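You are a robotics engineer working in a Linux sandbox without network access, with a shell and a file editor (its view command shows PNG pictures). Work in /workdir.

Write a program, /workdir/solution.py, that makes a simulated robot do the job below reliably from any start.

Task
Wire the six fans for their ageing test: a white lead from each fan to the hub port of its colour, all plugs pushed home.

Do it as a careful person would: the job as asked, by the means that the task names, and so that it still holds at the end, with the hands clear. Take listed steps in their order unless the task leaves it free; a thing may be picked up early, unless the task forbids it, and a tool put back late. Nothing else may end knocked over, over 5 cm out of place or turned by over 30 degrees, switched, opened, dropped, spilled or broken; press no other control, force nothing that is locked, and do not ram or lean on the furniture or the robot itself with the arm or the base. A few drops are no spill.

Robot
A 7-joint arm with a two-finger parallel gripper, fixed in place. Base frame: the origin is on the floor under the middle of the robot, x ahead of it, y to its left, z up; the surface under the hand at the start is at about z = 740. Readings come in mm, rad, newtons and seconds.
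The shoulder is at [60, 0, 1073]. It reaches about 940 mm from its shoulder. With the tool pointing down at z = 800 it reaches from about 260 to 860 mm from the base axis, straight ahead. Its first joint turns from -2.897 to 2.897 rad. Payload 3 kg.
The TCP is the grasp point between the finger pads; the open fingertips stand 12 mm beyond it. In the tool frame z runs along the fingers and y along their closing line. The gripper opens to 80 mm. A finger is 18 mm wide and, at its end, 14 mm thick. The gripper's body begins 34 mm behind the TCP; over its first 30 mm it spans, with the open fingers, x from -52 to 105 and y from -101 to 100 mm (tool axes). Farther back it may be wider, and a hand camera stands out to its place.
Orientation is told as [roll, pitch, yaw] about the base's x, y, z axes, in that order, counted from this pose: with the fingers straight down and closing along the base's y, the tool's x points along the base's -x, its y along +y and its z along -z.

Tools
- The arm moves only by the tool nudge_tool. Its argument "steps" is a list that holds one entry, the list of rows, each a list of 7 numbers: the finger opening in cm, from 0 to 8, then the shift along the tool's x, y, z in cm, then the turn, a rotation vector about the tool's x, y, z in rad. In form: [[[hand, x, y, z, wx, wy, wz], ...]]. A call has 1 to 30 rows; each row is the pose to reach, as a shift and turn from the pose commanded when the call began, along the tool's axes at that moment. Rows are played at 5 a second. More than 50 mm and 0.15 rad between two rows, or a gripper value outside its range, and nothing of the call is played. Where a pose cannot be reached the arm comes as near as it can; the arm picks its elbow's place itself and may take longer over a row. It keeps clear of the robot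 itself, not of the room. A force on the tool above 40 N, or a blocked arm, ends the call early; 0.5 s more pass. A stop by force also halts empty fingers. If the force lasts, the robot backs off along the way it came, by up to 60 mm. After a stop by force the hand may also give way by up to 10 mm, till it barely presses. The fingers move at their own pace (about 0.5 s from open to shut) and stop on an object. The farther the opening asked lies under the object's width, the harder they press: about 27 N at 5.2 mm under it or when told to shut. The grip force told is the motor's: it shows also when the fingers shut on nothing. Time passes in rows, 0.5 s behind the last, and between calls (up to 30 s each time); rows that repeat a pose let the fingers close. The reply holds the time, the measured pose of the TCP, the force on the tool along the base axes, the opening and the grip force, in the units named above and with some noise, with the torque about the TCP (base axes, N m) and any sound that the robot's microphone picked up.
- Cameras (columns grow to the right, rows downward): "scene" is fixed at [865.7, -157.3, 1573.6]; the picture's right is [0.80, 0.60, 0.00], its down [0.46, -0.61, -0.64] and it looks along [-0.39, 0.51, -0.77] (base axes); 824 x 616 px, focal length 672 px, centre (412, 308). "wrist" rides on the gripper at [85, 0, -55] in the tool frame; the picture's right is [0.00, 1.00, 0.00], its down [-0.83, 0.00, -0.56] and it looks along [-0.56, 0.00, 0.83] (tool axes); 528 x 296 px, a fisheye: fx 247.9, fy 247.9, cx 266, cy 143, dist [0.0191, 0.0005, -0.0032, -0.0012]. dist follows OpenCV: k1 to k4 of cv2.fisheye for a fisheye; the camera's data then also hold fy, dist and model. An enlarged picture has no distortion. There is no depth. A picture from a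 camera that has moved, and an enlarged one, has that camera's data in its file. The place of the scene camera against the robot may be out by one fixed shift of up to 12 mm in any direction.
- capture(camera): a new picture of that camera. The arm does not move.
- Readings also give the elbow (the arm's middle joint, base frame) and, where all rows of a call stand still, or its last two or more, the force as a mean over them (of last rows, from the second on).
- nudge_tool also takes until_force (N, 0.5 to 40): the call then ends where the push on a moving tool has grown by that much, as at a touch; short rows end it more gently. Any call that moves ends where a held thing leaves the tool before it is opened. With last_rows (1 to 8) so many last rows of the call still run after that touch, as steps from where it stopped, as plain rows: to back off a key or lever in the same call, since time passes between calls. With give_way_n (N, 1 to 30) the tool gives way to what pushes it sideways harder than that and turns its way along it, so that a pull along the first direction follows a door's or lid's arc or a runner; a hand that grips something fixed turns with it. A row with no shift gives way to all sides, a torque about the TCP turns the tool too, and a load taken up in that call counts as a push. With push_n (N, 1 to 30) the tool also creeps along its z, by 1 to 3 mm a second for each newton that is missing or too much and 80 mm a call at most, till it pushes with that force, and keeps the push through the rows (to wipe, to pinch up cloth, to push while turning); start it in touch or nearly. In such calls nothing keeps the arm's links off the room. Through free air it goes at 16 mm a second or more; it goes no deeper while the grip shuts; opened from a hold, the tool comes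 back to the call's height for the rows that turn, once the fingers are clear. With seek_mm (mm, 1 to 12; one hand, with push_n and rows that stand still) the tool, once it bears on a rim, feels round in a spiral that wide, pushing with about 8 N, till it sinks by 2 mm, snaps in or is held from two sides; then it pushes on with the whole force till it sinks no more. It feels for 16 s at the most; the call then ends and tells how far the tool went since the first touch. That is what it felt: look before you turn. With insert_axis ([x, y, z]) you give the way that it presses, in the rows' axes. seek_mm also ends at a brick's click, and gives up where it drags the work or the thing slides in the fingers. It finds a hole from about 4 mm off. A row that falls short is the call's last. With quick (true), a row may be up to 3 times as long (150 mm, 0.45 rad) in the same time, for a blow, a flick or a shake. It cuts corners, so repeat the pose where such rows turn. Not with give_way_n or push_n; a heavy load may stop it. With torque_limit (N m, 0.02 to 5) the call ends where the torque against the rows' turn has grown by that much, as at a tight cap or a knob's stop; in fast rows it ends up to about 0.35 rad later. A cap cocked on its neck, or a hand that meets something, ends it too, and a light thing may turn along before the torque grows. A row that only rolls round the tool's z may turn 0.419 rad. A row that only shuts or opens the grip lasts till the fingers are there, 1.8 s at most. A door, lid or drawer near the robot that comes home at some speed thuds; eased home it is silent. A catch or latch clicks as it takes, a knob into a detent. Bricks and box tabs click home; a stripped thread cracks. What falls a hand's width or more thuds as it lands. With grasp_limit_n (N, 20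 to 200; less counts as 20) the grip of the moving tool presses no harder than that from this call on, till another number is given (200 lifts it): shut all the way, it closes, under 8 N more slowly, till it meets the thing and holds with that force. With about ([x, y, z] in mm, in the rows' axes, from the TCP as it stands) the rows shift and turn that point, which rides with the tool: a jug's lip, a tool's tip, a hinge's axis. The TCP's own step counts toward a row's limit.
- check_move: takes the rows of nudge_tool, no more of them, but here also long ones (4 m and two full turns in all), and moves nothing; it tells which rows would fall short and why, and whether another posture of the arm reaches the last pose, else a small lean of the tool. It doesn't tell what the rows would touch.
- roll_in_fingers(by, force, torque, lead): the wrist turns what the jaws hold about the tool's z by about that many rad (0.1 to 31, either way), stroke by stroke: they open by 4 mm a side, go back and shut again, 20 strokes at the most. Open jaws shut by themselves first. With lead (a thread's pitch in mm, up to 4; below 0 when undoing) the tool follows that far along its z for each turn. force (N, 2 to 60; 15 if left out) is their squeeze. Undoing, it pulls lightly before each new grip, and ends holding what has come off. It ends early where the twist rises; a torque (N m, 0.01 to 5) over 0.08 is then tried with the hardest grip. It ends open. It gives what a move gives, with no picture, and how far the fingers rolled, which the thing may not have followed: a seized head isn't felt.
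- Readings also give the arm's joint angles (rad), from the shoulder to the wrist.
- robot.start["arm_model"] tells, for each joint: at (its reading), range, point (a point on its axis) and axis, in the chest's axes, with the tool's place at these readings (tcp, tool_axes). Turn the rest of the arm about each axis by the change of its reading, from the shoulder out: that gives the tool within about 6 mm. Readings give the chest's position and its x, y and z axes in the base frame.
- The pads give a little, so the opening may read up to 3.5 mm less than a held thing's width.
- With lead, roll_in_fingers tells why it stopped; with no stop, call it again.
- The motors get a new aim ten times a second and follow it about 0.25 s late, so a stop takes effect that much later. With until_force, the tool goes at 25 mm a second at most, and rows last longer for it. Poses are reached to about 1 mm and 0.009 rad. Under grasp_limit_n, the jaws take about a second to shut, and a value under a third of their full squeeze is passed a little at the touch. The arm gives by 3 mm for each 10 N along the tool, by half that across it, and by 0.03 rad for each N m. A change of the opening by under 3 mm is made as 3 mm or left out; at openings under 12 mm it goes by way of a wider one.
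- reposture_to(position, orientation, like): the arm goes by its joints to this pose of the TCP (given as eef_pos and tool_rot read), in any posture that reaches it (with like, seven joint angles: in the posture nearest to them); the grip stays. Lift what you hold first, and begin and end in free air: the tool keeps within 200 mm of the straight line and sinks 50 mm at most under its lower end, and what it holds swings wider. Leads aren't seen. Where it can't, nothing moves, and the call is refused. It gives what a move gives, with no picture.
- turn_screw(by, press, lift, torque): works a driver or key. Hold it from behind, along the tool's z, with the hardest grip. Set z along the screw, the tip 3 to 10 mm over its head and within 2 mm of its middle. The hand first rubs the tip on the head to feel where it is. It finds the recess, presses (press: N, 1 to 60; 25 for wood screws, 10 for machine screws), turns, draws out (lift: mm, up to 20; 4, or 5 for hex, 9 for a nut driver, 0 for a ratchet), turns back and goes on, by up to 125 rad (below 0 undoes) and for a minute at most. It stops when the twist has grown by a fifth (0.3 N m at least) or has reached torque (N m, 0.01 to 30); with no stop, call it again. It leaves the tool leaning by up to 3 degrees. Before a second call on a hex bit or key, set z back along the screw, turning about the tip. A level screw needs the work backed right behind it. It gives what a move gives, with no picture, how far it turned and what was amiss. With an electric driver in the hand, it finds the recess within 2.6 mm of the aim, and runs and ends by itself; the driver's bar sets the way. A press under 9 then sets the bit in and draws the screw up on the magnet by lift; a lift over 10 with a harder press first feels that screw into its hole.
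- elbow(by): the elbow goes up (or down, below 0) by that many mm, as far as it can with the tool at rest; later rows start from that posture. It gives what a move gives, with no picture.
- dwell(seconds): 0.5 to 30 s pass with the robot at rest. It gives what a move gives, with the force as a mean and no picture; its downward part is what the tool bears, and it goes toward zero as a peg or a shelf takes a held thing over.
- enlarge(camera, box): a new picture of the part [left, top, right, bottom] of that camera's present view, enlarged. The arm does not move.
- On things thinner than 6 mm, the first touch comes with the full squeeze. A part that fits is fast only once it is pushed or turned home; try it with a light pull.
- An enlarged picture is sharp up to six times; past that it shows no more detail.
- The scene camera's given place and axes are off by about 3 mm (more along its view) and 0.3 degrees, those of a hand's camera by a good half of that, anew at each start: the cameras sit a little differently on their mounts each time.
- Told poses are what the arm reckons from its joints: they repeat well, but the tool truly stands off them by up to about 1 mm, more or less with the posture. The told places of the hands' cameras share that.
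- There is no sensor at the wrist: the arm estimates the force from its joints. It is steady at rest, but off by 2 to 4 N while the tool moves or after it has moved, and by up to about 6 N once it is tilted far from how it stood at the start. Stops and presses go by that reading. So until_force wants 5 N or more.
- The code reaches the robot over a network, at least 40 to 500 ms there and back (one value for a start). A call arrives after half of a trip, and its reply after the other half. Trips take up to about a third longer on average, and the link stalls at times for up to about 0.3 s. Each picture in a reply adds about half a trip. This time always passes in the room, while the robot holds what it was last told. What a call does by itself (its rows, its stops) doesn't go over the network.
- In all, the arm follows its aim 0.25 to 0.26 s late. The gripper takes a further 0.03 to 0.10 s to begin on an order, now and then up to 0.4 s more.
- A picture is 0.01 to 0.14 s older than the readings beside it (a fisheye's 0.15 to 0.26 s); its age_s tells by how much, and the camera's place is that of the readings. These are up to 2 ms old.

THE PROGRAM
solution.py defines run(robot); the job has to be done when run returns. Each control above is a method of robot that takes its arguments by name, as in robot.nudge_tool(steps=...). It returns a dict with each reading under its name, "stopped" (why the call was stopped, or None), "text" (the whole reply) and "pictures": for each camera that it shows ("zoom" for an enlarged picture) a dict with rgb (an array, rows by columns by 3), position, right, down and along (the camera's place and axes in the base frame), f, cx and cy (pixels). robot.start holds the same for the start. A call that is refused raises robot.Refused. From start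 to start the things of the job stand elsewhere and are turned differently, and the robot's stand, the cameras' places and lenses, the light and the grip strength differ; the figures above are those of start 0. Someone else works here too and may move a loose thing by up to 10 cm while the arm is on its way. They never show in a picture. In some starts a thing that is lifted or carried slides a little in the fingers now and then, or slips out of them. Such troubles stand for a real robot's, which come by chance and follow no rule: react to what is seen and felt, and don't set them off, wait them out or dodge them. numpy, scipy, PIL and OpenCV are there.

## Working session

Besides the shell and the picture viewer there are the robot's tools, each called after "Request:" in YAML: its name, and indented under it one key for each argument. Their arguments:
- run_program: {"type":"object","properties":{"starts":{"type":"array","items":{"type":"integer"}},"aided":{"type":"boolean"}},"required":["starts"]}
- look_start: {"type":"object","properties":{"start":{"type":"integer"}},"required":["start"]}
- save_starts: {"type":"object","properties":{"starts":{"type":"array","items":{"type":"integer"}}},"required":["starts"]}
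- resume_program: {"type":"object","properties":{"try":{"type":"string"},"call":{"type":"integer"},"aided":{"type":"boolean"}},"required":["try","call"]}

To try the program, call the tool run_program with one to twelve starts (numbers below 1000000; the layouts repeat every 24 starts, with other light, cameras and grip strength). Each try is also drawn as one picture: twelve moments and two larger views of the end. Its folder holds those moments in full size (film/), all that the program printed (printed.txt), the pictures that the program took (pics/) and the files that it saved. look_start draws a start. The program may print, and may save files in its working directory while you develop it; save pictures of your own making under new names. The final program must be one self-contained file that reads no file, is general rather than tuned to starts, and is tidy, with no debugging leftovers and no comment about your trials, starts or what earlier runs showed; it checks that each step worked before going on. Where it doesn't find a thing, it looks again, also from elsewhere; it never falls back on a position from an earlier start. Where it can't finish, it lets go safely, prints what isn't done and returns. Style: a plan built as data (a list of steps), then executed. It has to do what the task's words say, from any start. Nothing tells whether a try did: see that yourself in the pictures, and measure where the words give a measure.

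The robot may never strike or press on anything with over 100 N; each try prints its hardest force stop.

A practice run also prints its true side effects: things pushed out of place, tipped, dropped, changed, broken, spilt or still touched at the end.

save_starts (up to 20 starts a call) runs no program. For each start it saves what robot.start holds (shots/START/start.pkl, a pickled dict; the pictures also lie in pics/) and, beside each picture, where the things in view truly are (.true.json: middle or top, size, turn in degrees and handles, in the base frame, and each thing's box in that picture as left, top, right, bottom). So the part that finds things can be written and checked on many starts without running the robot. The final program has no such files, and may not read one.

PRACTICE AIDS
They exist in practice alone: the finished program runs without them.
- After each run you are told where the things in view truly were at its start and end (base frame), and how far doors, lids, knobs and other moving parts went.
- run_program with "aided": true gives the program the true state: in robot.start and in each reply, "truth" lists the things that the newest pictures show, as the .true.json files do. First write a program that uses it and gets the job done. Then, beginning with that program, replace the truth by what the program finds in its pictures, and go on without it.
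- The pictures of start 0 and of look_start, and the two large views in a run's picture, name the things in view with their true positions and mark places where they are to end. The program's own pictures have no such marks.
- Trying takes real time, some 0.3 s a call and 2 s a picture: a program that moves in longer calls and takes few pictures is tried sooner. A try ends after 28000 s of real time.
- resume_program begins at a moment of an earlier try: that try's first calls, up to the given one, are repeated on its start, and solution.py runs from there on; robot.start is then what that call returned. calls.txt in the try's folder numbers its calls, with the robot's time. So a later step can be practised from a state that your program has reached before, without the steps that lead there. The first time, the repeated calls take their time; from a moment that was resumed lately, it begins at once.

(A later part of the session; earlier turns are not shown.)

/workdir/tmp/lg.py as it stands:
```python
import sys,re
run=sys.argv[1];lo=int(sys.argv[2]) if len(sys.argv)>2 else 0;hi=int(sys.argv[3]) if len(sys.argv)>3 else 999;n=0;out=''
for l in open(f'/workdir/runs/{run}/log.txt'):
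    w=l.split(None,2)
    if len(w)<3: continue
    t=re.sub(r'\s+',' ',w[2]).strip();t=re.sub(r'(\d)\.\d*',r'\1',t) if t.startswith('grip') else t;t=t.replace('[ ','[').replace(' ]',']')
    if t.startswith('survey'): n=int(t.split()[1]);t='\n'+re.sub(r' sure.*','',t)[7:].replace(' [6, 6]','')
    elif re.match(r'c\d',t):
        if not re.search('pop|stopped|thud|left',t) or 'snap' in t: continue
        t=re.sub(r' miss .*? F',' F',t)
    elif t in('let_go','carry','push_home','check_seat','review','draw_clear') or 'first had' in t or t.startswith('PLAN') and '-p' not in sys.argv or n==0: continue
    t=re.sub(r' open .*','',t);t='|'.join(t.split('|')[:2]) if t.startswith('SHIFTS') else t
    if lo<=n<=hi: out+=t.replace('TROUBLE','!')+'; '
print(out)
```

Request:
run_program:
  starts: [17,19,21,24,27,28,30,31,32,34,35,38]

```text
start 17: the program ran to its end; ended at 604 s after 511 calls; force stops 1, the hardest at 40 N; side effects: none; picture: runs/013_start17/film.png
truly, at the start (base frame, mm): test lead middle [175.0, 449.0, 743.0]; flat plug middle [223.0, 584.0, 744.0], turned -36.0 degrees; round plug middle [290.0, 534.0, 745.0], turned -39.0 degrees; test lead middle [198.0, 372.0, 743.0]; flat plug middle [305.0, 460.0, 745.0], turned -64.0 degrees; round plug middle [343.0, 388.0, 745.0], turned -68.0 degrees; test lead middle [317.0, 295.0, 742.0]; flat plug middle [415.0, 410.0, 744.0], turned -73.0 degrees; round plug middle [439.0, 329.0, 745.0], turned -73.0 degrees; test lead middle [435.0, 142.0, 742.0]; flat plug middle [491.0, 274.0, 744.0], turned -40.0 degrees; round plug middle [556.0, 220.0, 745.0], turned -40.0 degrees; test lead middle [492.0, 30.0, 742.0]; flat plug middle [570.0, 149.0, 744.0], turned -50.0 degrees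; round plug middle [624.0, 85.0, 745.0], turned -50.0 degrees; test lead middle [670.0, -8.0, 742.0]
truly, at the end (base frame, mm): test lead middle [314.0, 409.0, 768.0]; flat plug middle [488.0, 381.0, 782.0], turned -45.0 degrees; round plug middle [293.0, 576.0, 782.0], turned -45.0 degrees; test lead middle [341.0, 348.0, 764.0]; flat plug middle [462.0, 406.0, 782.0], turned -45.0 degrees; round plug middle [406.0, 463.0, 782.0], turned -45.0 degrees; test lead middle [470.0, 248.0, 765.0]; flat plug middle [513.0, 355.0, 782.0], turned -45.0 degrees; round plug middle [646.0, 222.0, 782.0], turned -45.0 degrees; test lead middle [398.0, 330.0, 766.0]; flat plug middle [539.0, 330.0, 782.0], turned -45.0 degrees; round plug middle [349.0, 519.0, 782.0], turned -45.0 degrees; test lead middle [547.0, 139.0, 757.0]; flat plug middle [590.0, 279.0, 782.0], turned -45.0 degrees; round plug middle [703.0, 166.0, 782.0], turned -45.0 degrees; test lead middle [580.0, 123.0, 761.0]
T739.8 M Rx2 Sx2 All six fans are wired. real 897 s, 511 calls

start 19: the program ran to its end; ended at 680 s after 531 calls; force stops 0; side effects: none; picture: runs/013_start19/film.png
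truly, at the start (base frame, mm): test lead middle [205.0, 597.0, 742.0]; flat plug middle [272.0, 723.0, 744.0], turned -45.0 degrees; round plug middle [332.0, 663.0, 745.0], turned -45.0 degrees; test lead middle [265.0, 481.0, 743.0]; flat plug middle [373.0, 574.0, 744.0], turned -67.0 degrees; round plug middle [407.0, 497.0, 745.0], turned -67.0 degrees; test lead middle [347.0, 494.0, 742.0]; flat plug middle [450.0, 593.0, 744.0], turned -63.0 degrees; round plug middle [488.0, 517.0, 745.0], turned -63.0 degrees; test lead middle [470.0, 382.0, 742.0]; flat plug middle [566.0, 487.0, 744.0], turned -60.0 degrees; round plug middle [609.0, 415.0, 745.0], turned -60.0 degrees; test lead middle [556.0, 180.0, 742.0]; flat plug middle [629.0, 302.0, 744.0], turned -48.0 degrees; round plug middle [686.0, 240.0, 745.0], turned -48.0 degrees; test lead middle [718.0, 171.0, 742.0]
truly, at the end (base frame, mm): test lead middle [382.0, 548.0, 770.0]; flat plug middle [558.0, 522.0, 782.0], turned -45.0 degrees; round plug middle [363.0, 717.0, 782.0], turned -45.0 degrees; test lead middle [451.0, 502.0, 765.0]; flat plug middle [609.0, 471.0, 782.0], turned -45.0 degrees; round plug middle [420.0, 661.0, 782.0], turned -45.0 degrees; test lead middle [405.0, 514.0, 757.0]; flat plug middle [533.0, 547.0, 782.0], turned -45.0 degrees; round plug middle [477.0, 604.0, 782.0], turned -45.0 degrees; test lead middle [556.0, 343.0, 758.0]; flat plug middle [584.0, 497.0, 782.0], turned -45.0 degrees; round plug middle [717.0, 364.0, 782.0], turned -45.0 degrees; test lead middle [617.0, 280.0, 759.0]; flat plug middle [660.0, 420.0, 782.0], turned -45.0 degrees; round plug middle [774.0, 307.0, 782.0], turned -45.0 degrees; test lead middle [651.0, 264.0, 762.0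]
T740.4 M R S R M S All six fans are wired. real 952 s, 531 calls

start 21: the program ran to its end; ended at 1928 s after 1509 calls; force stops 0; side effects: age lead2 a is still touched; picture: runs/013_start21/film.png
truly, at the start (base frame, mm): test lead middle [474.0, 220.0, 742.0]; flat plug middle [611.0, 257.0, 744.0], turned -92.0 degrees; round plug middle [608.0, 173.0, 745.0], turned -92.0 degrees; test lead middle [436.0, 37.0, 743.0]; flat plug middle [540.0, 135.0, 744.0], turned -64.0 degrees; round plug middle [578.0, 58.0, 746.0], turned -66.0 degrees; test lead middle [512.0, -19.0, 742.0]; flat plug middle [654.0, -16.0, 744.0], turned -106.0 degrees; round plug middle [631.0, -97.0, 745.0], turned -106.0 degrees; test lead middle [439.0, -165.0, 742.0]; flat plug middle [575.0, -123.0, 744.0], turned -90.0 degrees; round plug middle [575.0, -207.0, 745.0], turned -90.0 degrees; test lead middle [528.0, -382.0, 742.0]; flat plug middle [657.0, -320.0, 744.0], turned -82.0 degrees; round plug middle [670.0, -404.0, 745.0], turned -82.0 degrees; test lead middle [542.0, -546.0, 742.0]
truly, at the end (base frame, mm): test lead middle [474.0, 220.0, 742.0]; flat plug middle [611.0, 257.0, 744.0], turned -92.0 degrees; round plug middle [608.0, 173.0, 745.0], turned -92.0 degrees; test lead middle [512.0, 48.0, 750.0]; flat plug middle [582.0, -26.0, 745.0], turned -100.0 degrees; round plug middle [664.0, 40.0, 782.0], turned -90.0 degrees; test lead middle [546.0, -11.0, 767.0]; flat plug middle [604.0, -150.0, 803.0], turned -90.0 degrees; round plug middle [664.0, 120.0, 782.0], turned -89.0 degrees; test lead middle [375.0, -166.0, 741.0]; flat plug middle [426.0, -123.0, 744.0], turned -103.0 degrees; round plug middle [563.0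, -183.0, 746.0], turned -108.0 degrees; test lead middle [495.0, -340.0, 742.0]; flat plug middle [580.0, -263.0, 744.0], turned -92.0 degrees; round plug middle [669.0, -403.0, 746.0], turned -97.0 degrees; test lead middle [542.0, -546.0, 742.0]
T740.7 M R M the plug did not snap in.x2 M S the plug did not snap in.x3 S the plug did not snap in.x3 Sx2 the plug did not snap in.x3 NOROOM the plug did not snap in.x6 Sx2 the plug did not snap in.x3 S the plug did not snap in.x2 S the plug did not snap in.x3 S the plug did not snap in.x2 Traceback (most recent call last):
  File "solution.py", line 1581, in run
    try: _run(Proxy())
         ~~~~^^^^^^^^^
  File "solution.py", line 1476, in run
    if carry_out(worker, FIRST_STEPS):
       ~~~~~~~~~^^^^^^^^^^^^^^^^^^^^^
  File "solution.py", line 1458, in carry_out
    action(worker, *arguments)
    ~~~~~~^^^^^^^^^^^^^^^^^^^^
  File "solution.py", line 1511, in g
    if before: before(self, *a, **k)
               ~~~~~~^^^^^^^^^^^^^^^
  File "solution.py", line 1557, in before
    if time.time() - t0 > REAL_LIMIT: raise TimeoutError
                                      ^^^^^^^^^^^^^^^^^^
TimeoutError
 real 2424 s, 1509 calls

start 24: the program ran to its end; ended at 1022 s after 787 calls; force stops 1, the hardest at 40 N; side effects: none; picture: runs/013_start24/film.png
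truly, at the start (base frame, mm): test lead middle [269.0, 569.0, 742.0]; flat plug middle [352.0, 685.0, 744.0], turned -53.0 degrees; round plug middle [403.0, 618.0, 745.0], turned -53.0 degrees; test lead middle [329.0, 487.0, 742.0]; flat plug middle [428.0, 590.0, 744.0], turned -61.0 degrees; round plug middle [468.0, 516.0, 745.0], turned -61.0 degrees; test lead middle [441.0, 401.0, 743.0]; flat plug middle [559.0, 505.0, 744.0], turned -56.0 degrees; round plug middle [571.0, 402.0, 746.0], turned -62.0 degrees; test lead middle [460.0, 296.0, 742.0]; flat plug middle [510.0, 419.0, 744.0], turned -60.0 degrees; round plug middle [589.0, 372.0, 745.0], turned -41.0 degrees; test lead middle [451.0, 159.0, 736.0]; flat plug middle [533.0, 275.0, 744.0], turned -51.0 degrees; round plug middle [584.0, 209.0, 746.0], turned -53.0 degrees; test lead middle [645.0, 155.0, 742.0]
truly, at the end (base frame, mm): test lead middle [413.0, 513.0, 767.0]; flat plug middle [594.0, 487.0, 782.0], turned -45.0 degrees; round plug middle [399.0, 682.0, 782.0], turned 135.0 degrees; test lead middle [440.0, 468.0, 758.0]; flat plug middle [568.0, 512.0, 782.0], turned -45.0 degrees; round plug middle [512.0, 569.0, 782.0], turned -45.0 degrees; test lead middle [648.0, 253.0, 759.0]; flat plug middle [696.0, 385.0, 782.0], turned -45.0 degrees; round plug middle [809.0, 272.0, 782.0], turned -45.0 degrees; test lead middle [487.0, 465.0, 764.0]; flat plug middle [645.0, 436.0, 782.0], turned -45.0 degrees; round plug middle [455.0, 625.0, 782.0], turned -45.0 degrees; test lead middle [591.0, 308.0, 759.0]; flat plug middle [619.0, 461.0, 782.0], turned -45.0 degrees; round plug middle [752.0, 329.0, 782.0], turned -45.0 degrees; test lead middle [684.0, 232.0, 759.0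]
T740.4 Rx2 the plug is not seen where it was. S the fingers shut to 8.4 mm on what should be 16.0 mm wide. Sx2 NOROOM Sx2 the plug is not seen where it was. S the plug did not snap in. Sx4 All six fans are wired. real 1322 s, 787 calls

start 27: the program ran to its end; ended at 701 s after 536 calls; force stops 0; side effects: none; picture: runs/013_start27/film.png
truly, at the start (base frame, mm): test lead middle [644.0, -213.0, 743.0]; flat plug middle [782.0, -238.0, 744.0], turned -120.0 degrees; round plug middle [748.0, -315.0, 745.0], turned -117.0 degrees; test lead middle [591.0, -208.0, 743.0]; flat plug middle [674.0, -325.0, 745.0], turned -158.0 degrees; round plug middle [595.0, -350.0, 745.0], turned -162.0 degrees; test lead middle [446.0, -414.0, 742.0]; flat plug middle [584.0, -448.0, 744.0], turned -121.0 degrees; round plug middle [541.0, -520.0, 745.0], turned -121.0 degrees; test lead middle [340.0, -424.0, 743.0]; flat plug middle [482.0, -437.0, 744.0], turned -112.0 degrees; round plug middle [450.0, -515.0, 745.0], turned -112.0 degrees; test lead middle [257.0, -586.0, 742.0]; flat plug middle [376.0, -665.0, 744.0], turned -140.0 degrees; round plug middle [311.0, -718.0, 745.0], turned -140.0 degrees; test lead middle [40.0, -696.0, 742.0]
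truly, at the end (base frame, mm): test lead middle [517.0, -429.0, 770.0]; flat plug middle [583.0, -498.0, 782.0], turned -135.0 degrees; round plug middle [639.0, -441.0, 782.0], turned -135.0 degrees; test lead middle [586.0, -342.0, 766.0]; flat plug middle [557.0, -523.0, 782.0], turned -135.0 degrees; round plug middle [752.0, -328.0, 782.0], turned -135.0 degrees; test lead middle [374.0, -525.0, 758.0]; flat plug middle [532.0, -549.0, 782.0], turned -135.0 degrees; round plug middle [399.0, -682.0, 782.0], turned -135.0 degrees; test lead middle [528.0, -437.0, 763.0]; flat plug middle [506.0, -574.0, 782.0], turned -135.0 degrees; round plug middle [696.0, -385.0, 782.0], turned -134.0 degrees; test lead middle [312.0, -585.0, 758.0]; flat plug middle [455.0, -625.0, 782.0], turned -135.0 degrees; round plug middle [342.0, -738.0, 782.0], turned -135.0 degrees; test lead middle [302.0, -613.0, 762.0]
T740.5 M Rx2 a plug is not home. All six fans are wired. real 953 s, 536 calls

start 28: the program ran to its end; ended at 1140 s after 718 calls; force stops 0; side effects: none; picture: runs/013_start28/film.png
truly, at the start (base frame, mm): test lead middle [170.0, 378.0, 742.0]; flat plug middle [246.0, 499.0, 744.0], turned -49.0 degrees; round plug middle [301.0, 436.0, 745.0], turned -49.0 degrees; test lead middle [320.0, 410.0, 743.0]; flat plug middle [357.0, 548.0, 744.0], turned -32.0 degrees; round plug middle [428.0, 503.0, 745.0], turned -32.0 degrees; test lead middle [304.0, 312.0, 743.0]; flat plug middle [415.0, 404.0, 745.0], turned -66.0 degrees; round plug middle [447.0, 325.0, 745.0], turned -69.0 degrees; test lead middle [435.0, 265.0, 742.0]; flat plug middle [488.0, 398.0, 744.0], turned -38.0 degrees; round plug middle [553.0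, 344.0, 745.0], turned -39.0 degrees; test lead middle [402.0, 133.0, 743.0]; flat plug middle [500.0, 233.0, 745.0], turned -60.0 degrees; round plug middle [545.0, 161.0, 745.0], turned -64.0 degrees; test lead middle [589.0, -39.0, 742.0]
truly, at the end (base frame, mm): test lead middle [363.0, 446.0, 765.0]; flat plug middle [523.0, 416.0, 782.0], turned -45.0 degrees; round plug middle [328.0, 611.0, 782.0], turned -45.0 degrees; test lead middle [396.0, 395.0, 763.0]; flat plug middle [574.0, 365.0, 782.0], turned -45.0 degrees; round plug middle [385.0, 554.0, 782.0], turned 135.0 degrees; test lead middle [399.0, 367.0, 763.0]; flat plug middle [498.0, 441.0, 782.0], turned -45.0 degrees; round plug middle [441.0, 498.0, 782.0], turned -45.0 degrees; test lead middle [528.0, 230.0, 757.0]; flat plug middle [549.0, 390.0, 782.0], turned -45.0 degrees; round plug middle [682.0, 258.0, 782.0], turned -45.0 degrees; test lead middle [595.0, 161.0, 757.0]; flat plug middle [625.0, 314.0, 782.0], turned -45.0 degrees; round plug middle [738.0, 201.0, 782.0], turned -45.0 degrees; test lead middle [613.0, 160.0, 762.0]
T740.5 S Rx2 Mx2 W S R S the arm fell short of its goal (stopped in row 10: the force on the tool changed by as much as was asked; the commanded pose now lies on the row's line, as far along as the tool got). S a plug is not home. All six fans are wired. real 1679 s, 718 calls

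start 30: the program ran to its end; ended at 824 s after 536 calls; force stops 0; side effects: none; picture: runs/013_start30/film.png
truly, at the start (base frame, mm): test lead middle [173.0, 327.0, 741.0]; flat plug middle [250.0, 447.0, 744.0], turned -50.0 degrees; round plug middle [305.0, 383.0, 745.0], turned -50.0 degrees; test lead middle [217.0, 386.0, 742.0]; flat plug middle [305.0, 497.0, 744.0], turned -56.0 degrees; round plug middle [353.0, 428.0, 745.0], turned -56.0 degrees; test lead middle [380.0, 334.0, 743.0]; flat plug middle [415.0, 480.0, 744.0], turned -48.0 degrees; round plug middle [472.0, 417.0, 745.0], turned -48.0 degrees; test lead middle [387.0, 202.0, 742.0]; flat plug middle [424.0, 340.0, 744.0], turned -32.0 degrees; round plug middle [495.0, 295.0, 745.0], turned -32.0 degrees; test lead middle [405.0, 75.0, 738.0]; flat plug middle [476.0, 198.0, 744.0], turned -47.0 degrees; round plug middle [533.0, 137.0, 746.0], turned -48.0 degrees; test lead middle [682.0, 8.0, 742.0]
truly, at the end (base frame, mm): test lead middle [381.0, 381.0, 760.0]; flat plug middle [498.0, 441.0, 782.0], turned -45.0 degrees; round plug middle [441.0, 498.0, 782.0], turned -45.0 degrees; test lead middle [342.0, 438.0, 766.0]; flat plug middle [523.0, 416.0, 782.0], turned -45.0 degrees; round plug middle [328.0, 611.0, 782.0], turned 135.0 degrees; test lead middle [417.0, 399.0, 761.0]; flat plug middle [574.0, 365.0, 782.0], turned -45.0 degrees; round plug middle [385.0, 555.0, 782.0], turned -45.0 degrees; test lead middle [527.0, 230.0, 759.0]; flat plug middle [549.0, 390.0, 782.0], turned -45.0 degrees; round plug middle [682.0, 258.0, 782.0], turned -45.0 degrees; test lead middle [584.0, 171.0, 758.0]; flat plug middle [625.0, 314.0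, 782.0], turned -45.0 degrees; round plug middle [738.0, 201.0, 782.0], turned -45.0 degrees; test lead middle [613.0, 160.0, 762.0]
T740.0 Mx2 R Sx3 All six fans are wired. real 970 s, 536 calls

start 31: the program ran to its end; ended at 693 s after 451 calls; force stops 0; side effects: none; picture: runs/013_start31/film.png
truly, at the start (base frame, mm): test lead middle [84.0, 447.0, 742.0]; flat plug middle [91.0, 590.0, 744.0], turned -20.0 degrees; round plug middle [170.0, 561.0, 746.0], turned -20.0 degrees; test lead middle [111.0, 514.0, 745.0]; flat plug middle [232.0, 584.0, 744.0], turned -77.0 degrees; round plug middle [251.0, 502.0, 745.0], turned -77.0 degrees; test lead middle [364.0, 187.0, 742.0]; flat plug middle [363.0, 329.0, 744.0], turned -17.0 degrees; round plug middle [444.0, 305.0, 745.0], turned -17.0 degrees; test lead middle [348.0, 296.0, 745.0]; flat plug middle [432.0, 392.0, 744.0], turned -44.0 degrees; round plug middle [493.0, 334.0, 745.0], turned -44.0 degrees; test lead middle [469.0, 123.0, 742.0]; flat plug middle [520.0, 256.0, 744.0], turned -38.0 degrees; round plug middle [586.0, 204.0, 745.0], turned -38.0 degrees; test lead middle [506.0, 2.0, 742.0]
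truly, at the end (base frame, mm): test lead middle [240.0, 475.0, 771.0]; flat plug middle [417.0, 451.0, 782.0], turned -45.0 degrees; round plug middle [222.0, 647.0, 782.0], turned -45.0 degrees; test lead middle [281.0, 426.0, 770.0]; flat plug middle [468.0, 400.0, 782.0], turned -45.0 degrees; round plug middle [278.0, 590.0, 782.0], turned 135.0 degrees; test lead middle [414.0, 273.0, 760.0]; flat plug middle [442.0, 426.0, 782.0], turned -45.0 degrees; round plug middle [576.0, 293.0, 782.0], turned -45.0 degrees; test lead middle [286.0, 413.0, 762.0]; flat plug middle [391.0, 477.0, 782.0], turned -45.0 degrees; round plug middle [335.0, 534.0, 782.0], turned -45.0 degrees; test lead middle [479.0, 205.0, 757.0]; flat plug middle [519.0, 350.0, 782.0], turned -45.0 degrees; round plug middle [632.0, 237.0, 782.0], turned -45.0 degrees; test lead middle [507.0, 196.0, 763.0]
T740.3 M R All six fans are wired. real 790 s, 451 calls

start 32: the program ran to its end; ended at 702 s after 452 calls; force stops 0; side effects: none; picture: runs/013_start32/film.png
truly, at the start (base frame, mm): test lead middle [121.0, 490.0, 742.0]; flat plug middle [141.0, 632.0, 744.0], turned -25.0 degrees; round plug middle [218.0, 596.0, 745.0], turned -26.0 degrees; test lead middle [180.0, 387.0, 742.0]; flat plug middle [285.0, 485.0, 744.0], turned -64.0 degrees; round plug middle [321.0, 409.0, 745.0], turned -64.0 degrees; test lead middle [315.0, 317.0, 745.0]; flat plug middle [354.0, 453.0, 744.0], turned -37.0 degrees; round plug middle [421.0, 403.0, 745.0], turned -37.0 degrees; test lead middle [312.0, 323.0, 742.0]; flat plug middle [402.0, 434.0, 744.0], turned -56.0 degrees; round plug middle [449.0, 364.0, 745.0], turned -56.0 degrees; test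 lead middle [467.0, 258.0, 742.0]; flat plug middle [569.0, 358.0, 744.0], turned -63.0 degrees; round plug middle [608.0, 284.0, 745.0], turned -63.0 degrees; test lead middle [518.0, 101.0, 742.0]
truly, at the end (base frame, mm): test lead middle [279.0, 511.0, 773.0]; flat plug middle [453.0, 486.0, 782.0], turned -45.0 degrees; round plug middle [258.0, 682.0, 782.0], turned -45.0 degrees; test lead middle [344.0, 467.0, 771.0]; flat plug middle [504.0, 435.0, 782.0], turned -45.0 degrees; round plug middle [314.0, 625.0, 782.0], turned -45.0 degrees; test lead middle [436.0, 342.0, 762.0]; flat plug middle [478.0, 461.0, 782.0], turned -45.0 degrees; round plug middle [611.0, 328.0, 782.0], turned -45.0 degrees; test lead middle [337.0, 435.0, 760.0]; flat plug middle [427.0, 512.0, 782.0], turned -45.0 degrees; round plug middle [371.0, 569.0, 782.0], turned -45.0 degrees; test lead middle [520.0, 235.0, 757.0]; flat plug middle [555.0, 384.0, 782.0], turned -45.0 degrees; round plug middle [668.0, 272.0, 782.0], turned -45.0 degrees; test lead middle [542.0, 231.0, 762.0]
T740.4 M R All six fans are wired. real 858 s, 452 calls

start 34: the program ran to its end; ended at 628 s after 558 calls; force stops 0; side effects: none; picture: runs/013_start34/film.png
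truly, at the start (base frame, mm): test lead middle [199.0, 615.0, 742.0]; flat plug middle [279.0, 733.0, 744.0], turned -51.0 degrees; round plug middle [332.0, 668.0, 745.0], turned -51.0 degrees; test lead middle [370.0, 479.0, 743.0]; flat plug middle [380.0, 622.0, 744.0], turned -25.0 degrees; round plug middle [458.0, 590.0, 746.0], turned -24.0 degrees; test lead middle [407.0, 459.0, 742.0]; flat plug middle [500.0, 569.0, 744.0], turned -56.0 degrees; round plug middle [544.0, 497.0, 745.0], turned -57.0 degrees; test lead middle [502.0, 233.0, 743.0]; flat plug middle [521.0, 374.0, 744.0], turned -23.0 degrees; round plug middle [598.0, 340.0, 745.0], turned -28.0 degrees; test lead middle [584.0, 176.0, 742.0]; flat plug middle [664.0, 294.0, 744.0], turned -51.0 degrees; round plug middle [716.0, 229.0, 745.0], turned -52.0 degrees; test lead middle [628.0, 247.0, 743.0]
truly, at the end (base frame, mm): test lead middle [380.0, 546.0, 770.0]; flat plug middle [559.0, 522.0, 782.0], turned -45.0 degrees; round plug middle [364.0, 717.0, 782.0], turned -45.0 degrees; test lead middle [419.0, 486.0, 755.0]; flat plug middle [533.0, 547.0, 782.0], turned -45.0 degrees; round plug middle [477.0, 604.0, 781.0], turned -45.0 degrees; test lead middle [452.0, 504.0, 767.0]; flat plug middle [610.0, 471.0, 782.0], turned -45.0 degrees; round plug middle [420.0, 661.0, 782.0], turned -45.0 degrees; test lead middle [563.0, 335.0, 760.0]; flat plug middle [584.0, 497.0, 782.0], turned -45.0 degrees; round plug middle [717.0, 364.0, 782.0], turned -45.0 degrees; test lead middle [650.0, 266.0, 761.0]; flat plug middle [635.0, 445.0, 782.0], turned -45.0 degrees; round plug middle [830.0, 250.0, 782.0], turned -45.0 degrees; test lead middle [644.0, 264.0, 757.0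]
T740.3 Mx2 R Mx2 R M R All six fans are wired. real 939 s, 558 calls

start 35: the program ran to its end; ended at 741 s after 570 calls; force stops 0; side effects: none; picture: runs/013_start35/film.png
truly, at the start (base frame, mm): test lead middle [191.0, 505.0, 742.0]; flat plug middle [233.0, 641.0, 744.0], turned -34.0 degrees; round plug middle [303.0, 594.0, 745.0], turned -34.0 degrees; test lead middle [266.0, 303.0, 741.0]; flat plug middle [372.0, 399.0, 744.0], turned -65.0 degrees; round plug middle [407.0, 324.0, 745.0], turned -70.0 degrees; test lead middle [348.0, 322.0, 742.0]; flat plug middle [448.0, 424.0, 744.0], turned -61.0 degrees; round plug middle [488.0, 350.0, 745.0], turned -61.0 degrees; test lead middle [521.0, 253.0, 743.0]; flat plug middle [592.0, 378.0, 744.0], turned -47.0 degrees; round plug middle [648.0, 314.0, 745.0], turned -46.0 degrees; test lead middle [506.0, 137.0, 742.0]; flat plug middle [569.0, 262.0, 744.0], turned -55.0 degrees; round plug middle [633.0, 205.0, 745.0], turned -44.0 degrees; test lead middle [622.0, 80.0, 742.0]
truly, at the end (base frame, mm): test lead middle [387.0, 477.0, 774.0]; flat plug middle [559.0, 451.0, 782.0], turned -45.0 degrees; round plug middle [364.0, 646.0, 782.0], turned -45.0 degrees; test lead middle [440.0, 425.0, 776.0]; flat plug middle [610.0, 400.0, 782.0], turned -45.0 degrees; round plug middle [420.0, 590.0, 782.0], turned -45.0 degrees; test lead middle [430.0, 408.0, 755.0]; flat plug middle [533.0, 477.0, 782.0], turned -45.0 degrees; round plug middle [477.0, 533.0, 782.0], turned -45.0 degrees; test lead middle [562.0, 266.0, 759.0]; flat plug middle [584.0, 426.0, 782.0], turned -45.0 degrees; round plug middle [717.0, 293.0, 782.0], turned -45.0 degrees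; test lead middle [649.0, 196.0, 760.0]; flat plug middle [635.0, 375.0, 782.0], turned -45.0 degrees; round plug middle [830.0, 180.0, 782.0], turned -45.0 degrees; test lead middle [628.0, 197.0, 759.0]
T740.1 the fingers came down on something. S M R M R Sx2 All six fans are wired. real 1034 s, 570 calls

start 38: the program ran to its end; ended at 697 s after 606 calls; force stops 0; side effects: none; picture: runs/013_start38/film.png
truly, at the start (base frame, mm): test lead middle [430.0, -92.0, 742.0]; flat plug middle [555.0, -161.0, 744.0], turned -136.0 degrees; round plug middle [494.0, -220.0, 745.0], turned -136.0 degrees; test lead middle [194.0, -305.0, 742.0]; flat plug middle [336.0, -314.0, 744.0], turned -111.0 degrees; round plug middle [307.0, -393.0, 745.0], turned -111.0 degrees; test lead middle [223.0, -419.0, 745.0]; flat plug middle [368.0, -422.0, 744.0], turned -115.0 degrees; round plug middle [332.0, -498.0, 745.0], turned -115.0 degrees; test lead middle [173.0, -469.0, 742.0]; flat plug middle [297.0, -540.0, 744.0], turned -137.0 degrees; round plug middle [235.0, -597.0, 745.0], turned -137.0 degrees; test lead middle [35.0, -648.0, 742.0]; flat plug middle [177.0, -665.0, 744.0], turned -114.0 degrees; round plug middle [143.0, -742.0, 745.0], turned -114.0 degrees; test lead middle [-130.0, -642.0, 743.0]
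truly, at the end (base frame, mm): test lead middle [406.0, -313.0, 771.0]; flat plug middle [380.0, -488.0, 782.0], turned -135.0 degrees; round plug middle [576.0, -293.0, 782.0], turned -135.0 degrees; test lead middle [358.0, -378.0, 766.0]; flat plug middle [329.0, -539.0, 782.0], turned -135.0 degrees; round plug middle [519.0, -349.0, 782.0], turned -135.0 degrees; test lead middle [338.0, -367.0, 760.0]; flat plug middle [406.0, -463.0, 782.0], turned -135.0 degrees; round plug middle [462.0, -406.0, 782.0], turned -135.0 degrees; test lead middle [200.0, -488.0, 757.0]; flat plug middle [355.0, -513.0, 782.0], turned -135.0 degrees; round plug middle [222.0, -646.0, 782.0], turned -135.0 degrees; test lead middle [130.0, -555.0, 758.0]; flat plug middle [279.0, -590.0, 782.0], turned -135.0 degrees; round plug middle [166.0, -703.0, 782.0], turned -134.0 degrees; test lead middle [126.0, -578.0, 760.0]
T740.5 M R Sx2 M NOROOM M R S All six fans are wired. real 1252 s, 606 calls
```

```bash
cd /workdir && head -8 runs/013_start21/log.txt; python3 tmp/lg.py 013_start21 1 9 | cut -c1-900; grep -A7 "push_home$" runs/013_start21/log.txt | head -64 | cut -c1-180
```

```text
  23    13 rig [ 671.6 -131.1  741.5] 0.17 cam [ 1.5 -1.3 -3.5] shoulder [-611.2  132.8  331.5]
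  23    13 orange [  0.1 -54.   42. ] [  -0.4 -329.9   42. ]
  23    13 yellow [ -0.  -90.1  42. ] [  -0.4 -249.5   42. ]
  23    13 blue [-0.1 18.1 42. ] [  -0.5 -169.4   42. ]
  23    13 pink [-0.  89.8 42. ] [  1.1 169.9  42. ]
  23    13 green [  0.  -17.9  42. ] [  1.1 250.   42. ]
  23    13 purple [ 0.  54.1 42. ] [  1.3 330.1  42. ]
  44    17 survey 1 [6, 6] sure [113, 39, 39, 113, 113, 114] len [456, 456, 456, 456, 456, 456]

1; feel_table; c25 until_force tcp [-101.9 -140.7 12.] [0. -5.7 -0.1] F [1.5 1. 2.] w 13.3 0.0 stopped in row 15: TOUCH; TABLE 740.66; 
2; make_way flat; SHIFTS 26 plug [-22 115] | 14 b35 [-179 -37] ; grip [-55 125 13] [0 -11 -16]; 
3; take round pink; grip [-101 184 13] [0 -5 24]; 
4; take flat pink; grip [-138 262 13] [-0 -5 23]; 
5; ! review other leads lie differently now; 
6; make_way round; SHIFTS 30 plug [-102 -77] | 3 b0 [-116 -51] ; grip [-101 -76 12] [0 0 -0]; 
7; take flat yellow; grip [-26 -189 14] [0 -17 8]; SLID -6.4 13.7; c168 until_force plug [-15.5 -90.6 43.3] [0. 0.4 -0.2] F [-1.9 1.6 0.] w 14.9 32.3 stopped in row 14: TOUCH; c174 until_force plug [-15.5 -89.8 39.8] [-0.1 0.2 0.1] F [-3. 1.1 1.1] w 14.9 32.0 stopped in row 15: TOUCH; ! push_home the plug did not snap in; lay_down; 
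8; take flat yellow; grip [-107 -128 13] [-0 -5 -2]; c202 until_force plug [-22.8 -90.9 41.7] [-0. 0.4 -0.1] F [-3.5 0.9 0.8] w 14.9 32.1 stopped in row 9: TOUCH; SLID -1.3 0.6; c208 until_force plug [-22.8 -90. 44.2] [0.1 0.3 -0.] F [-2.3 1.5 1.5] w 14.9 31.9 stopped in row 8: TOUCH; c214 until_force plug [-22.7 -90. 40.6] [-0. 0.2 -0.2] F [-1.6 0.4 2.1] w 14.9 32.3 stopped in row 8: TOUCH; ! push_home the plug did not snap in; lay_down; 
9; make_way flat; SHIFTS 30 plug [-103 9] | 8 b0 [-253 9] ; grip [-102 9 12] [0 0 -0]; 
 189    86 push_home
 190    87    c69  plug [-71.6 170.   61.9] [-0.1 -0.1  0.2] miss [ 0.2  0.  -0.1] F [0.7 1.2 0.3] w 9.6 31.5 
 196    89    c71  plug [-33.5 169.7  41.6] [-0.1 -0.1  0.2] miss [-0.6 -0.3 -0.4] F [ 0.4  2.2 -1.1] w 9.6 32.2 
 200    90    c72 until_force plug [-22.1 170.   41.6] [-0.2 -0.1  0.2] miss [-0.2  0.1 -0.4] F [-0.  -0.2 -0.1] w 9.6 32.0 
 208    93    c73 until_force plug [-11.8 170.3  42. ] [ 0.   0.7 -0.3] miss [-6.7  0.4  0.1] F [-21.2   0.7   6.1] w 9.6 32.2 heard: snap
 211    94    c74  plug [-11.8 170.3  42.1] [ 0.   0.8 -0.3] miss [0.  0.  0.1] F [-2.4  2.4  0.9] w 9.6 32.3 
 211    94 let_go
 214    96 check_seat
--
 257   120 push_home
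 259   120    c98  plug [-72.6  89.5  61.9] [-0.  -0.2  0.1] miss [ 0.2 -0.3 -0.1] F [0.2 1.3 1. ] w 15.2 31.6 
 264   122    c100  plug [-33.9  90.3  41.8] [0.1 0.2 0.1] miss [ 0.1  0.5 -0.1] F [1.  0.8 2.7] w 15.2 31.1 
 267   123    c101 until_force plug [-23.3  89.9  41.5] [0.1 0.2 0.1] miss [-0.3  0.  -0.4] F [-0.4  0.6  0.9] w 15.2 31.8 
 276   127    c102 until_force plug [-12.2  89.9  42.7] [0.2 0.2 0.1] miss [-6.2  0.1  0.8] F [-6.2  1.1  4. ] w 15.2 32.4 heard: snap | stopped in row 15: TOUCH
 277   128    c103  plug [-12.2  89.9  42.7] [0.2 0.2 0.1] miss [0. 0. 0.] F [-6.1  1.   3.7] w 15.2 31.7 
 277   128 let_go
 281   131 check_seat
--
 360   186 push_home
 360   187    c158  plug [-73.3 -90.   62. ] [ 0.1 -0.1  0.2] miss [-0.2  0.1  0. ] F [ 0.1 -0.5  0.8] w 14.6 32.2 
 364   188    c160  plug [-34.7 -90.4  42.2] [ 0.  -0.1  0.1] miss [-0.7 -0.3  0.2] F [-0.2  0.8  1.4] w 14.6 32.4 
 365   190    c161 until_force plug [-22.9 -90.1  41.6] [0.  0.  0.1] miss [ 0.1  0.1 -0.4] F [0.1 0.1 0.4] w 14.6 32.3 
 368   193    c162 until_force plug [-14.7 -90.1  39.8] [ 0.1  0.9 -0.1] miss [-8.5  0.  -2.1] F [-23.9   4.2   3.9] w 14.9 31.4 
 370   196    c163  plug [-72.1 -90.1  61.7] [-0.1 -0.2 -0. ] miss [ 0.9 -0.  -0.3] F [0.4 0.3 0.7] w 14.9 31.9 
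 371   197    c164  plug [-71.9 -89.6  62. ] [-0.1 -0.1 -0. ] miss [1.  0.5 0. ] F [2.2 0.5 1.5] w 14.9 32.4 
 372   197 SLID -6.4 13.7
--
 433   242 push_home
 433   243    c198  plug [-72.7 -90.2  61.6] [0.1 0.1 0.1] miss [ 0.3 -0.1 -0.4] F [0.4 0.5 0.4] w 14.9 32.2 
 436   244    c200  plug [-33.8 -90.3  41.2] [0.1 0.1 0.1] miss [ 0.3 -0.2 -0.8] F [-0.3 -0.5  1.1] w 14.9 31.8 
 438   245    c201 until_force plug [-22.8 -89.8  42.2] [0.1 0.1 0.1] miss [0.3 0.2 0.2] F [1.  0.2 1.3] w 14.9 32.6 
 440   248    c202 until_force plug [-22.8 -90.9  41.7] [-0.   0.4 -0.1] miss [-16.6  -0.8  -0.3] F [-3.5  0.9  0.8] w 14.9 32.1 stopped in row 9: TOUCH
 443   250    c203  plug [-72.3 -89.1  61.9] [-0.  -0.1  0.1] miss [ 0.8  1.  -0.1] F [1.6 1.3 0. ] w 14.9 32.1 
 443   251    c204  plug [-72.4 -89.3  62.3] [-0.1 -0.1 -0.1] miss [0.5 0.7 0.3] F [ 2.  -0.5 -0.1] w 14.9 32.3 
 445   251 SLID -1.3 0.6
--
 549   328 push_home
 550   329    c260  plug [-71.9 249.4  61.7] [-0.1 -0.1 -0.3] miss [-0.  -0.4 -0.2] F [ 1.7 -0.9 -1.2] w 9.9 31.7 
 552   329 SLID 2.1 1.5
 554   330    c262  plug [-32.1 250.2  41.4] [ 0.  -0.   0.1] miss [ 0.8  0.1 -0.6] F [ 0.7  0.3 -0.1] w 9.9 31.7 
 556   332    c263 until_force plug [-21.9 250.   42. ] [ 0.  -0.   0.1] miss [ 0.  0. -0.] F [1.2 1.1 1.3] w 9.9 32.0 
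 562   335    c264 until_force plug [-10.8 250.1  42.5] [0.1 0.5 0.1] miss [-5.8  0.1  0.6] F [-19.8  -0.    9.5] w 9.9 31.9 heard: snap
 563   336    c265  plug [-10.9 250.2  42.6] [ 0.   0.5 -0.1] miss [-0.1  0.1  0.1] F [-3.1 -0.5  3.2] w 9.9 31.9 
 563   336 let_go
--
 661   396 push_home
 662   396    c313  plug [-73.  -18.   61.8] [ 0.1 -0.1  0.1] miss [-0.1 -0.1 -0.2] F [1.  0.7 0. ] w 14.9 32.1 
 666   398    c315  plug [-34.1 -18.4  41.3] [ 0.1 -0.1  0.1] miss [-0.1 -0.5 -0.7] F [0.5 0.2 1.2] w 14.9 31.9 
 669   399    c316 until_force plug [-22.5 -18.   41.6] [ 0.1 -0.1  0.1] miss [ 0.5 -0.2 -0.4] F [ 1.1 -1.5  1.9] w 14.9 32.2 
 672   402    c317 until_force plug [-22.3 -17.9  41.4] [-0.   0.6 -0.2] miss [-16.2   0.   -0.6] F [0.9 1.  1.1] w 14.9 32.1 stopped in row 8: TOUCH
 675   404    c318  plug [-72.5 -18.3  62. ] [ 0.2 -0.6  0.4] miss [ 0.4 -0.4 -0.1] F [0.6 1.4 0. ] w 14.9 32.1 
 676   404    c319  plug [-72.3 -18.1  61.9] [ 0.2 -0.6  0.4] miss [ 0.6 -0.2 -0.2] F [ 0.7  1.5 -0.1] w 14.9 32.0 
 680   406    c321  plug [-33.9 -18.4  43.5] [-0.2 -0.3 -0.2] miss [ 0.  -0.4 -0.5] F [-0.4 -0.4  0.2] w 14.9 32.2 
--
 739   449 push_home
 740   450    c354  plug [-72.9 -17.9  62.4] [-0.  -0.1 -0.2] miss [ 0.1 -0.   0.3] F [1.6 0.5 1.4] w 15.2 32.2 
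 743   451    c356  plug [-33.7 -18.4  41.7] [-0.1 -0.1 -0.1] miss [ 0.3 -0.4 -0.3] F [ 1.1 -0.9  0.3] w 15.2 32.2 
 745   452    c357 until_force plug [-23.1 -18.   41.6] [-0.   0.1 -0.2] miss [-0.1 -0.1 -0.4] F [0.8 0.5 1.4] w 15.2 31.9 
 747   455    c358 until_force plug [-22.7 -17.8  41.4] [-0.1  0.6 -0.4] miss [-16.6   0.1  -0.6] F [-3.1  0.2  2.3] w 15.2 32.2 stopped in row 8: TOUCH
 750   457    c359  plug [-72.8 -18.6  61.8] [ 0.1 -0.5  0.4] miss [ 0.1 -0.7 -0.2] F [1.7 0.4 0.5] w 15.2 32.1 
 751   458    c360  plug [-72.7 -18.6  61.8] [ 0.1 -0.5  0.4] miss [ 0.2 -0.6 -0.2] F [1.8 0.5 0.4] w 15.2 31.5 
 754   460    c362  plug [-33.5 -18.2  44.2] [ 0.1 -0.3  0.4] miss [ 0.4 -0.3  0.2] F [0.7 0.4 2.1] w 15.2 31.7 
--
 810   501 push_home
```

```bash
cd /workdir && cat tmp/t42.py tmp/t40.py; python3 tmp/t42.py 013_start21,4,7,8,11,12; grep "until_force plug" runs/013_start21/log.txt | grep "TOUCH\|snap\|F \[-[12][0-9]" | cut -c12-140 | head -50
```

```text
exec(open('/workdir/tmp/lib.py').read())
ims=[]
for a in sys.argv[1:]:
    run,n=a.split(',');n=int(n);E,rig=load(run)
    for e in E:
        if e.get('ctx')=='push_home' and e['n']==n:
            v=ev_view(e);g=Pose(*e['tool'])@Pose(*e['held']);k=e['socket'][0];im=v.rgb.copy();draw(im,v,Plug(k,g,1));t=''
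            T=[g.inverse(t['centre'])-[5,0,0] for t in e['truth'] or [] if t['name']==k+' plug']
            if T: t=min(T,key=norm).round(1)
            ims.append(label(label(cv2.resize(im,None,fx=310/v.rgb.shape[1],fy=310/v.rgb.shape[1],interpolation=cv2.INTER_AREA),f"{run[9:]},{n} c{e['call']} w{e['w']}",16,.55),t,300,.55))
mont(ims,'tmp/a.png',6,1)
exec(open('/workdir/tmp/lib.py').read())
ims=[]
for a in sys.argv[1:]:
    run,n=a.split(',');n=int(n);E,rig=load(run)
    for e in E:
        if e.get('ctx') in('take','draw_clear') and e['n']==n:
            v=ev_view(e);ims.append(label(cv2.resize(v.rgb,None,fx=460/v.rgb.shape[1],fy=460/v.rgb.shape[1],interpolation=cv2.INTER_AREA),f"{run[9:]},{n} {e['ctx']}"))
mont(ims,'tmp/a.png',4,1)
   c73 until_force plug [-11.8 170.3  42. ] [ 0.   0.7 -0.3] miss [-6.7  0.4  0.1] F [-21.2   0.7   6.1] w 9.6 32.2 heard: snap
   c102 until_force plug [-12.2  89.9  42.7] [0.2 0.2 0.1] miss [-6.2  0.1  0.8] F [-6.2  1.1  4. ] w 15.2 32.4 heard: snap | sto
   c162 until_force plug [-14.7 -90.1  39.8] [ 0.1  0.9 -0.1] miss [-8.5  0.  -2.1] F [-23.9   4.2   3.9] w 14.9 31.4 
   c168 until_force plug [-15.5 -90.6  43.3] [ 0.   0.4 -0.2] miss [-9.3 -0.5 -0.7] F [-1.9  1.6  0. ] w 14.9 32.3 stopped in row
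   c174 until_force plug [-15.5 -89.8  39.8] [-0.1  0.2  0.1] miss [-9.4  0.3 -0.2] F [-3.   1.1  1.1] w 14.9 32.0 stopped in row
   c202 until_force plug [-22.8 -90.9  41.7] [-0.   0.4 -0.1] miss [-16.6  -0.8  -0.3] F [-3.5  0.9  0.8] w 14.9 32.1 stopped in 
   c208 until_force plug [-22.8 -90.   44.2] [ 0.1  0.3 -0. ] miss [-16.7   0.1   0.2] F [-2.3  1.5  1.5] w 14.9 31.9 stopped in 
   c214 until_force plug [-22.7 -90.   40.6] [-0.   0.2 -0.2] miss [-16.7   0.1   0.6] F [-1.6  0.4  2.1] w 14.9 32.3 stopped in 
   c264 until_force plug [-10.8 250.1  42.5] [0.1 0.5 0.1] miss [-5.8  0.1  0.6] F [-19.8  -0.    9.5] w 9.9 31.9 heard: snap
   c317 until_force plug [-22.3 -17.9  41.4] [-0.   0.6 -0.2] miss [-16.2   0.   -0.6] F [0.9 1.  1.1] w 14.9 32.1 stopped in row
   c323 until_force plug [-22.2 -18.1  44.1] [-0.2  0.1  0.1] miss [-16.2  -0.2   0.1] F [-4.3  1.1  0.7] w 14.9 32.1 stopped in 
   c329 until_force plug [-22.2 -18.2  40.5] [ 0.1  0.3 -0.3] miss [-16.2  -0.3   0.5] F [-2.9 -0.1  1.6] w 14.9 31.9 stopped in 
   c358 until_force plug [-22.7 -17.8  41.4] [-0.1  0.6 -0.4] miss [-16.6   0.1  -0.6] F [-3.1  0.2  2.3] w 15.2 32.2 stopped in 
   c364 until_force plug [-22.6 -17.9  44.3] [-0.1 -0.3  0.3] miss [-16.7   0.    0.3] F [-3.1  1.  -0.7] w 15.2 31.6 stopped in 
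   c370 until_force plug [-22.7 -17.9  40.4] [-0.   0.1 -0.3] miss [-16.7   0.    0.4] F [-4.3  0.7  2. ] w 15.2 31.7 stopped in 
   c398 until_force plug [-22.2 -18.5  41.4] [-0.2  0.3 -0.1] miss [-16.2  -0.6  -0.6] F [-2.7  0.   0.9] w 14.9 31.4 stopped in 
   c404 until_force plug [-22.  -17.9  44.7] [ 0.2  0.3 -0. ] miss [-16.   -0.1   0.7] F [-2.6  0.9  1.4] w 14.9 32.1 stopped in 
   c410 until_force plug [-22.2 -18.1  39.7] [-0.2 -0.2 -0.1] miss [-16.3  -0.2  -0.4] F [ 1.   1.  -0.6] w 14.9 32.1 stopped in 
   c462 until_force plug [-22.3 -17.7  41.6] [-0.2  0.5 -0.3] miss [-16.3   0.2  -0.3] F [-3.3  1.4  1.4] w 15.2 31.9 stopped in 
   c468 until_force plug [-22.4 -17.7  44. ] [0.1 0.2 0.1] miss [-16.4   0.1  -0. ] F [-0.9  1.6  0.8] w 15.2 32.2 stopped in row
   c474 until_force plug [-22.3 -18.2  39.9] [-0.1  0.2 -0.1] miss [-16.3  -0.3  -0.1] F [-2.8  0.4  1.9] w 15.2 31.5 stopped in 
   c503 until_force plug [-22.6 -18.3  41.2] [-0.2  0.3 -0.1] miss [-16.6  -0.4  -0.8] F [-3.1  1.1  0.8] w 15.2 31.9 stopped in 
   c509 until_force plug [-22.7 -18.5  44.5] [-0.  -0.1  0.1] miss [-16.7  -0.6   0.5] F [ 0.3  0.2 -1.1] w 15.2 32.1 stopped in 
   c515 until_force plug [-22.6 -17.8  40.5] [ 0.1  0.2 -0.2] miss [-16.6   0.1   0.5] F [-4.   1.2  1.2] w 15.2 32.3 stopped in 
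   c543 until_force plug [-21.9 -18.5  42.2] [ 0.   0.2 -0.2] miss [-15.9  -0.6   0.2] F [-2.8  2.1  1.8] w 14.9 31.8 stopped in 
   c549 until_force plug [-22.  -18.2  43.4] [ 0.   0.1 -0.1] miss [-16.   -0.3  -0.6] F [-2.5  1.7 -0.3] w 14.9 31.9 stopped in 
   c555 until_force plug [-22.  -17.9  40.5] [ 0.   0.1 -0.1] miss [-16.    0.    0.5] F [-3.9  0.4  2.5] w 14.9 32.0 stopped in 
   c631 until_force plug [-22.5 -18.3  41.6] [-0.   0.7 -0.3] miss [-16.4  -0.4  -0.4] F [-0.8  1.5  1.1] w 14.9 31.7 stopped in 
   c637 until_force plug [-22.5 -18.2  44. ] [-0.2  0.2  0.1] miss [-16.5  -0.3   0. ] F [-2.5  2.3  2.6] w 14.9 32.4 stopped in 
   c643 until_force plug [-22.5 -18.   40.2] [ 0.1 -0.2 -0.2] miss [-16.6  -0.1   0.1] F [-1.   1.3 -0.1] w 14.9 31.9 stopped in 
   c671 until_force plug [-22.2 -18.3  41.9] [-0.3  0.3 -0.3] miss [-16.2  -0.4  -0.1] F [-2.   1.2 -0.2] w 14.9 32.3 stopped in 
   c677 until_force plug [-22.4 -17.8  43.9] [ 0.   0.5 -0.1] miss [-16.4   0.1  -0.1] F [ 0.3 -0.3  0.7] w 14.9 31.9 stopped in 
   c683 until_force plug [-22.4 -17.8  39.8] [-0.1  0.2  0.1] miss [-16.4   0.1  -0.2] F [1.4 0.7 0.2] w 14.9 32.3 stopped in row
   c711 until_force plug [-22.6 -17.8  41.3] [-0.   0.6 -0.1] miss [-16.5   0.1  -0.7] F [-2.3  1.2 -0.1] w 15.2 32.2 stopped in 
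   c717 until_force plug [-22.7 -18.2  44.2] [-0.   0.1  0.1] miss [-16.7  -0.3   0.2] F [ 1.1  1.2 -0.1] w 15.2 32.3 stopped in 
   c723 until_force plug [-22.6 -18.1  40. ] [-0.2  0.3 -0.1] miss [-16.6  -0.2   0. ] F [-2.9  1.7  2.4] w 15.2 32.1 stopped in 
   c774 until_force plug [-22.2  89.6  41.4] [-0.2  0.5  0.1] miss [-16.1  -0.2  -0.6] F [-1.3  1.1 -0.1] w 14.9 32.2 stopped in 
   c780 until_force plug [-22.4  89.9  44.2] [-0.2  0.1 -0.1] miss [-16.3   0.1   0.2] F [-2.4  0.9  0.1] w 14.9 31.6 stopped in 
   c786 until_force plug [-22.2  89.7  39.7] [ 0.1  0.4 -0.3] miss [-16.1  -0.1  -0.3] F [-1.8  0.2 -0.2] w 14.9 32.2 stopped in 
   c814 until_force plug [-22.5  90.1  41.8] [-0.1  0.5 -0.2] miss [-16.5   0.3  -0.2] F [-1.2  0.  -0.1] w 15.2 31.9 stopped in 
   c820 until_force plug [-22.4  89.8  44. ] [0.  0.2 0.1] miss [-16.4   0.    0. ] F [-2.9  0.2 -0.3] w 15.2 32.4 stopped in row
   c826 until_force plug [-22.6  89.5  39.9] [-0.3  0.2 -0.1] miss [-16.6  -0.3  -0.1] F [-2.5  1.6  0.9] w 15.2 31.6 stopped in 
   c854 until_force plug [-21.3 -17.5  40.9] [-0.1  0.3 -0.3] miss [-15.3   0.4  -1.1] F [ 1.8 -0.2 -0.7] w 14.9 32.0 stopped in 
   c860 until_force plug [-21.1 -18.2  44.1] [-0.1 -0.   0.2] miss [-15.2  -0.3   0.1] F [1.8 0.6 1.6] w 14.9 32.5 stopped in row
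   c866 until_force plug [-20.  -18.   39.7] [ 0.1  0.3 -0.2] miss [-14.   -0.1  -0.3] F [ 3.1 -0.7  0.2] w 14.9 32.3 stopped in 
   c894 until_force plug [-21.6  90.1  41.5] [-0.1  0.3 -0. ] miss [-15.6   0.3  -0.4] F [-1.4  0.7 -0.6] w 14.9 32.0 stopped in 
   c900 until_force plug [-21.5  89.8  44. ] [-0.   0.1  0.1] miss [-15.5   0.    0. ] F [-2.5  0.1  0.1] w 14.9 31.9 stopped in 
   c906 until_force plug [-21.6  90.2  39.7] [-0.2  0.1 -0.3] miss [-15.6   0.4  -0.3] F [-1.1  2.  -1.4] w 14.9 31.2 stopped in 
   c934 until_force plug [-22.7  89.2  41. ] [-0.1  0.3 -0.3] miss [-16.7  -0.6  -1. ] F [-0.7 -0.5 -0.2] w 15.2 32.0 stopped in 
   c940 until_force plug [-22.6  90.   44.7] [-0.2 -0.1  0. ] miss [-16.6   0.2   0.7] F [-2.9 -0.3  0.7] w 15.2 32.2 stopped in Traceback (most recent call last):
  File "/workdir/tmp/t42.py", line 4, in <module>
    run,n=a.split(',');n=int(n);E,rig=load(run)
    ^^^^^
ValueError: too many values to unpack (expected 2)
```

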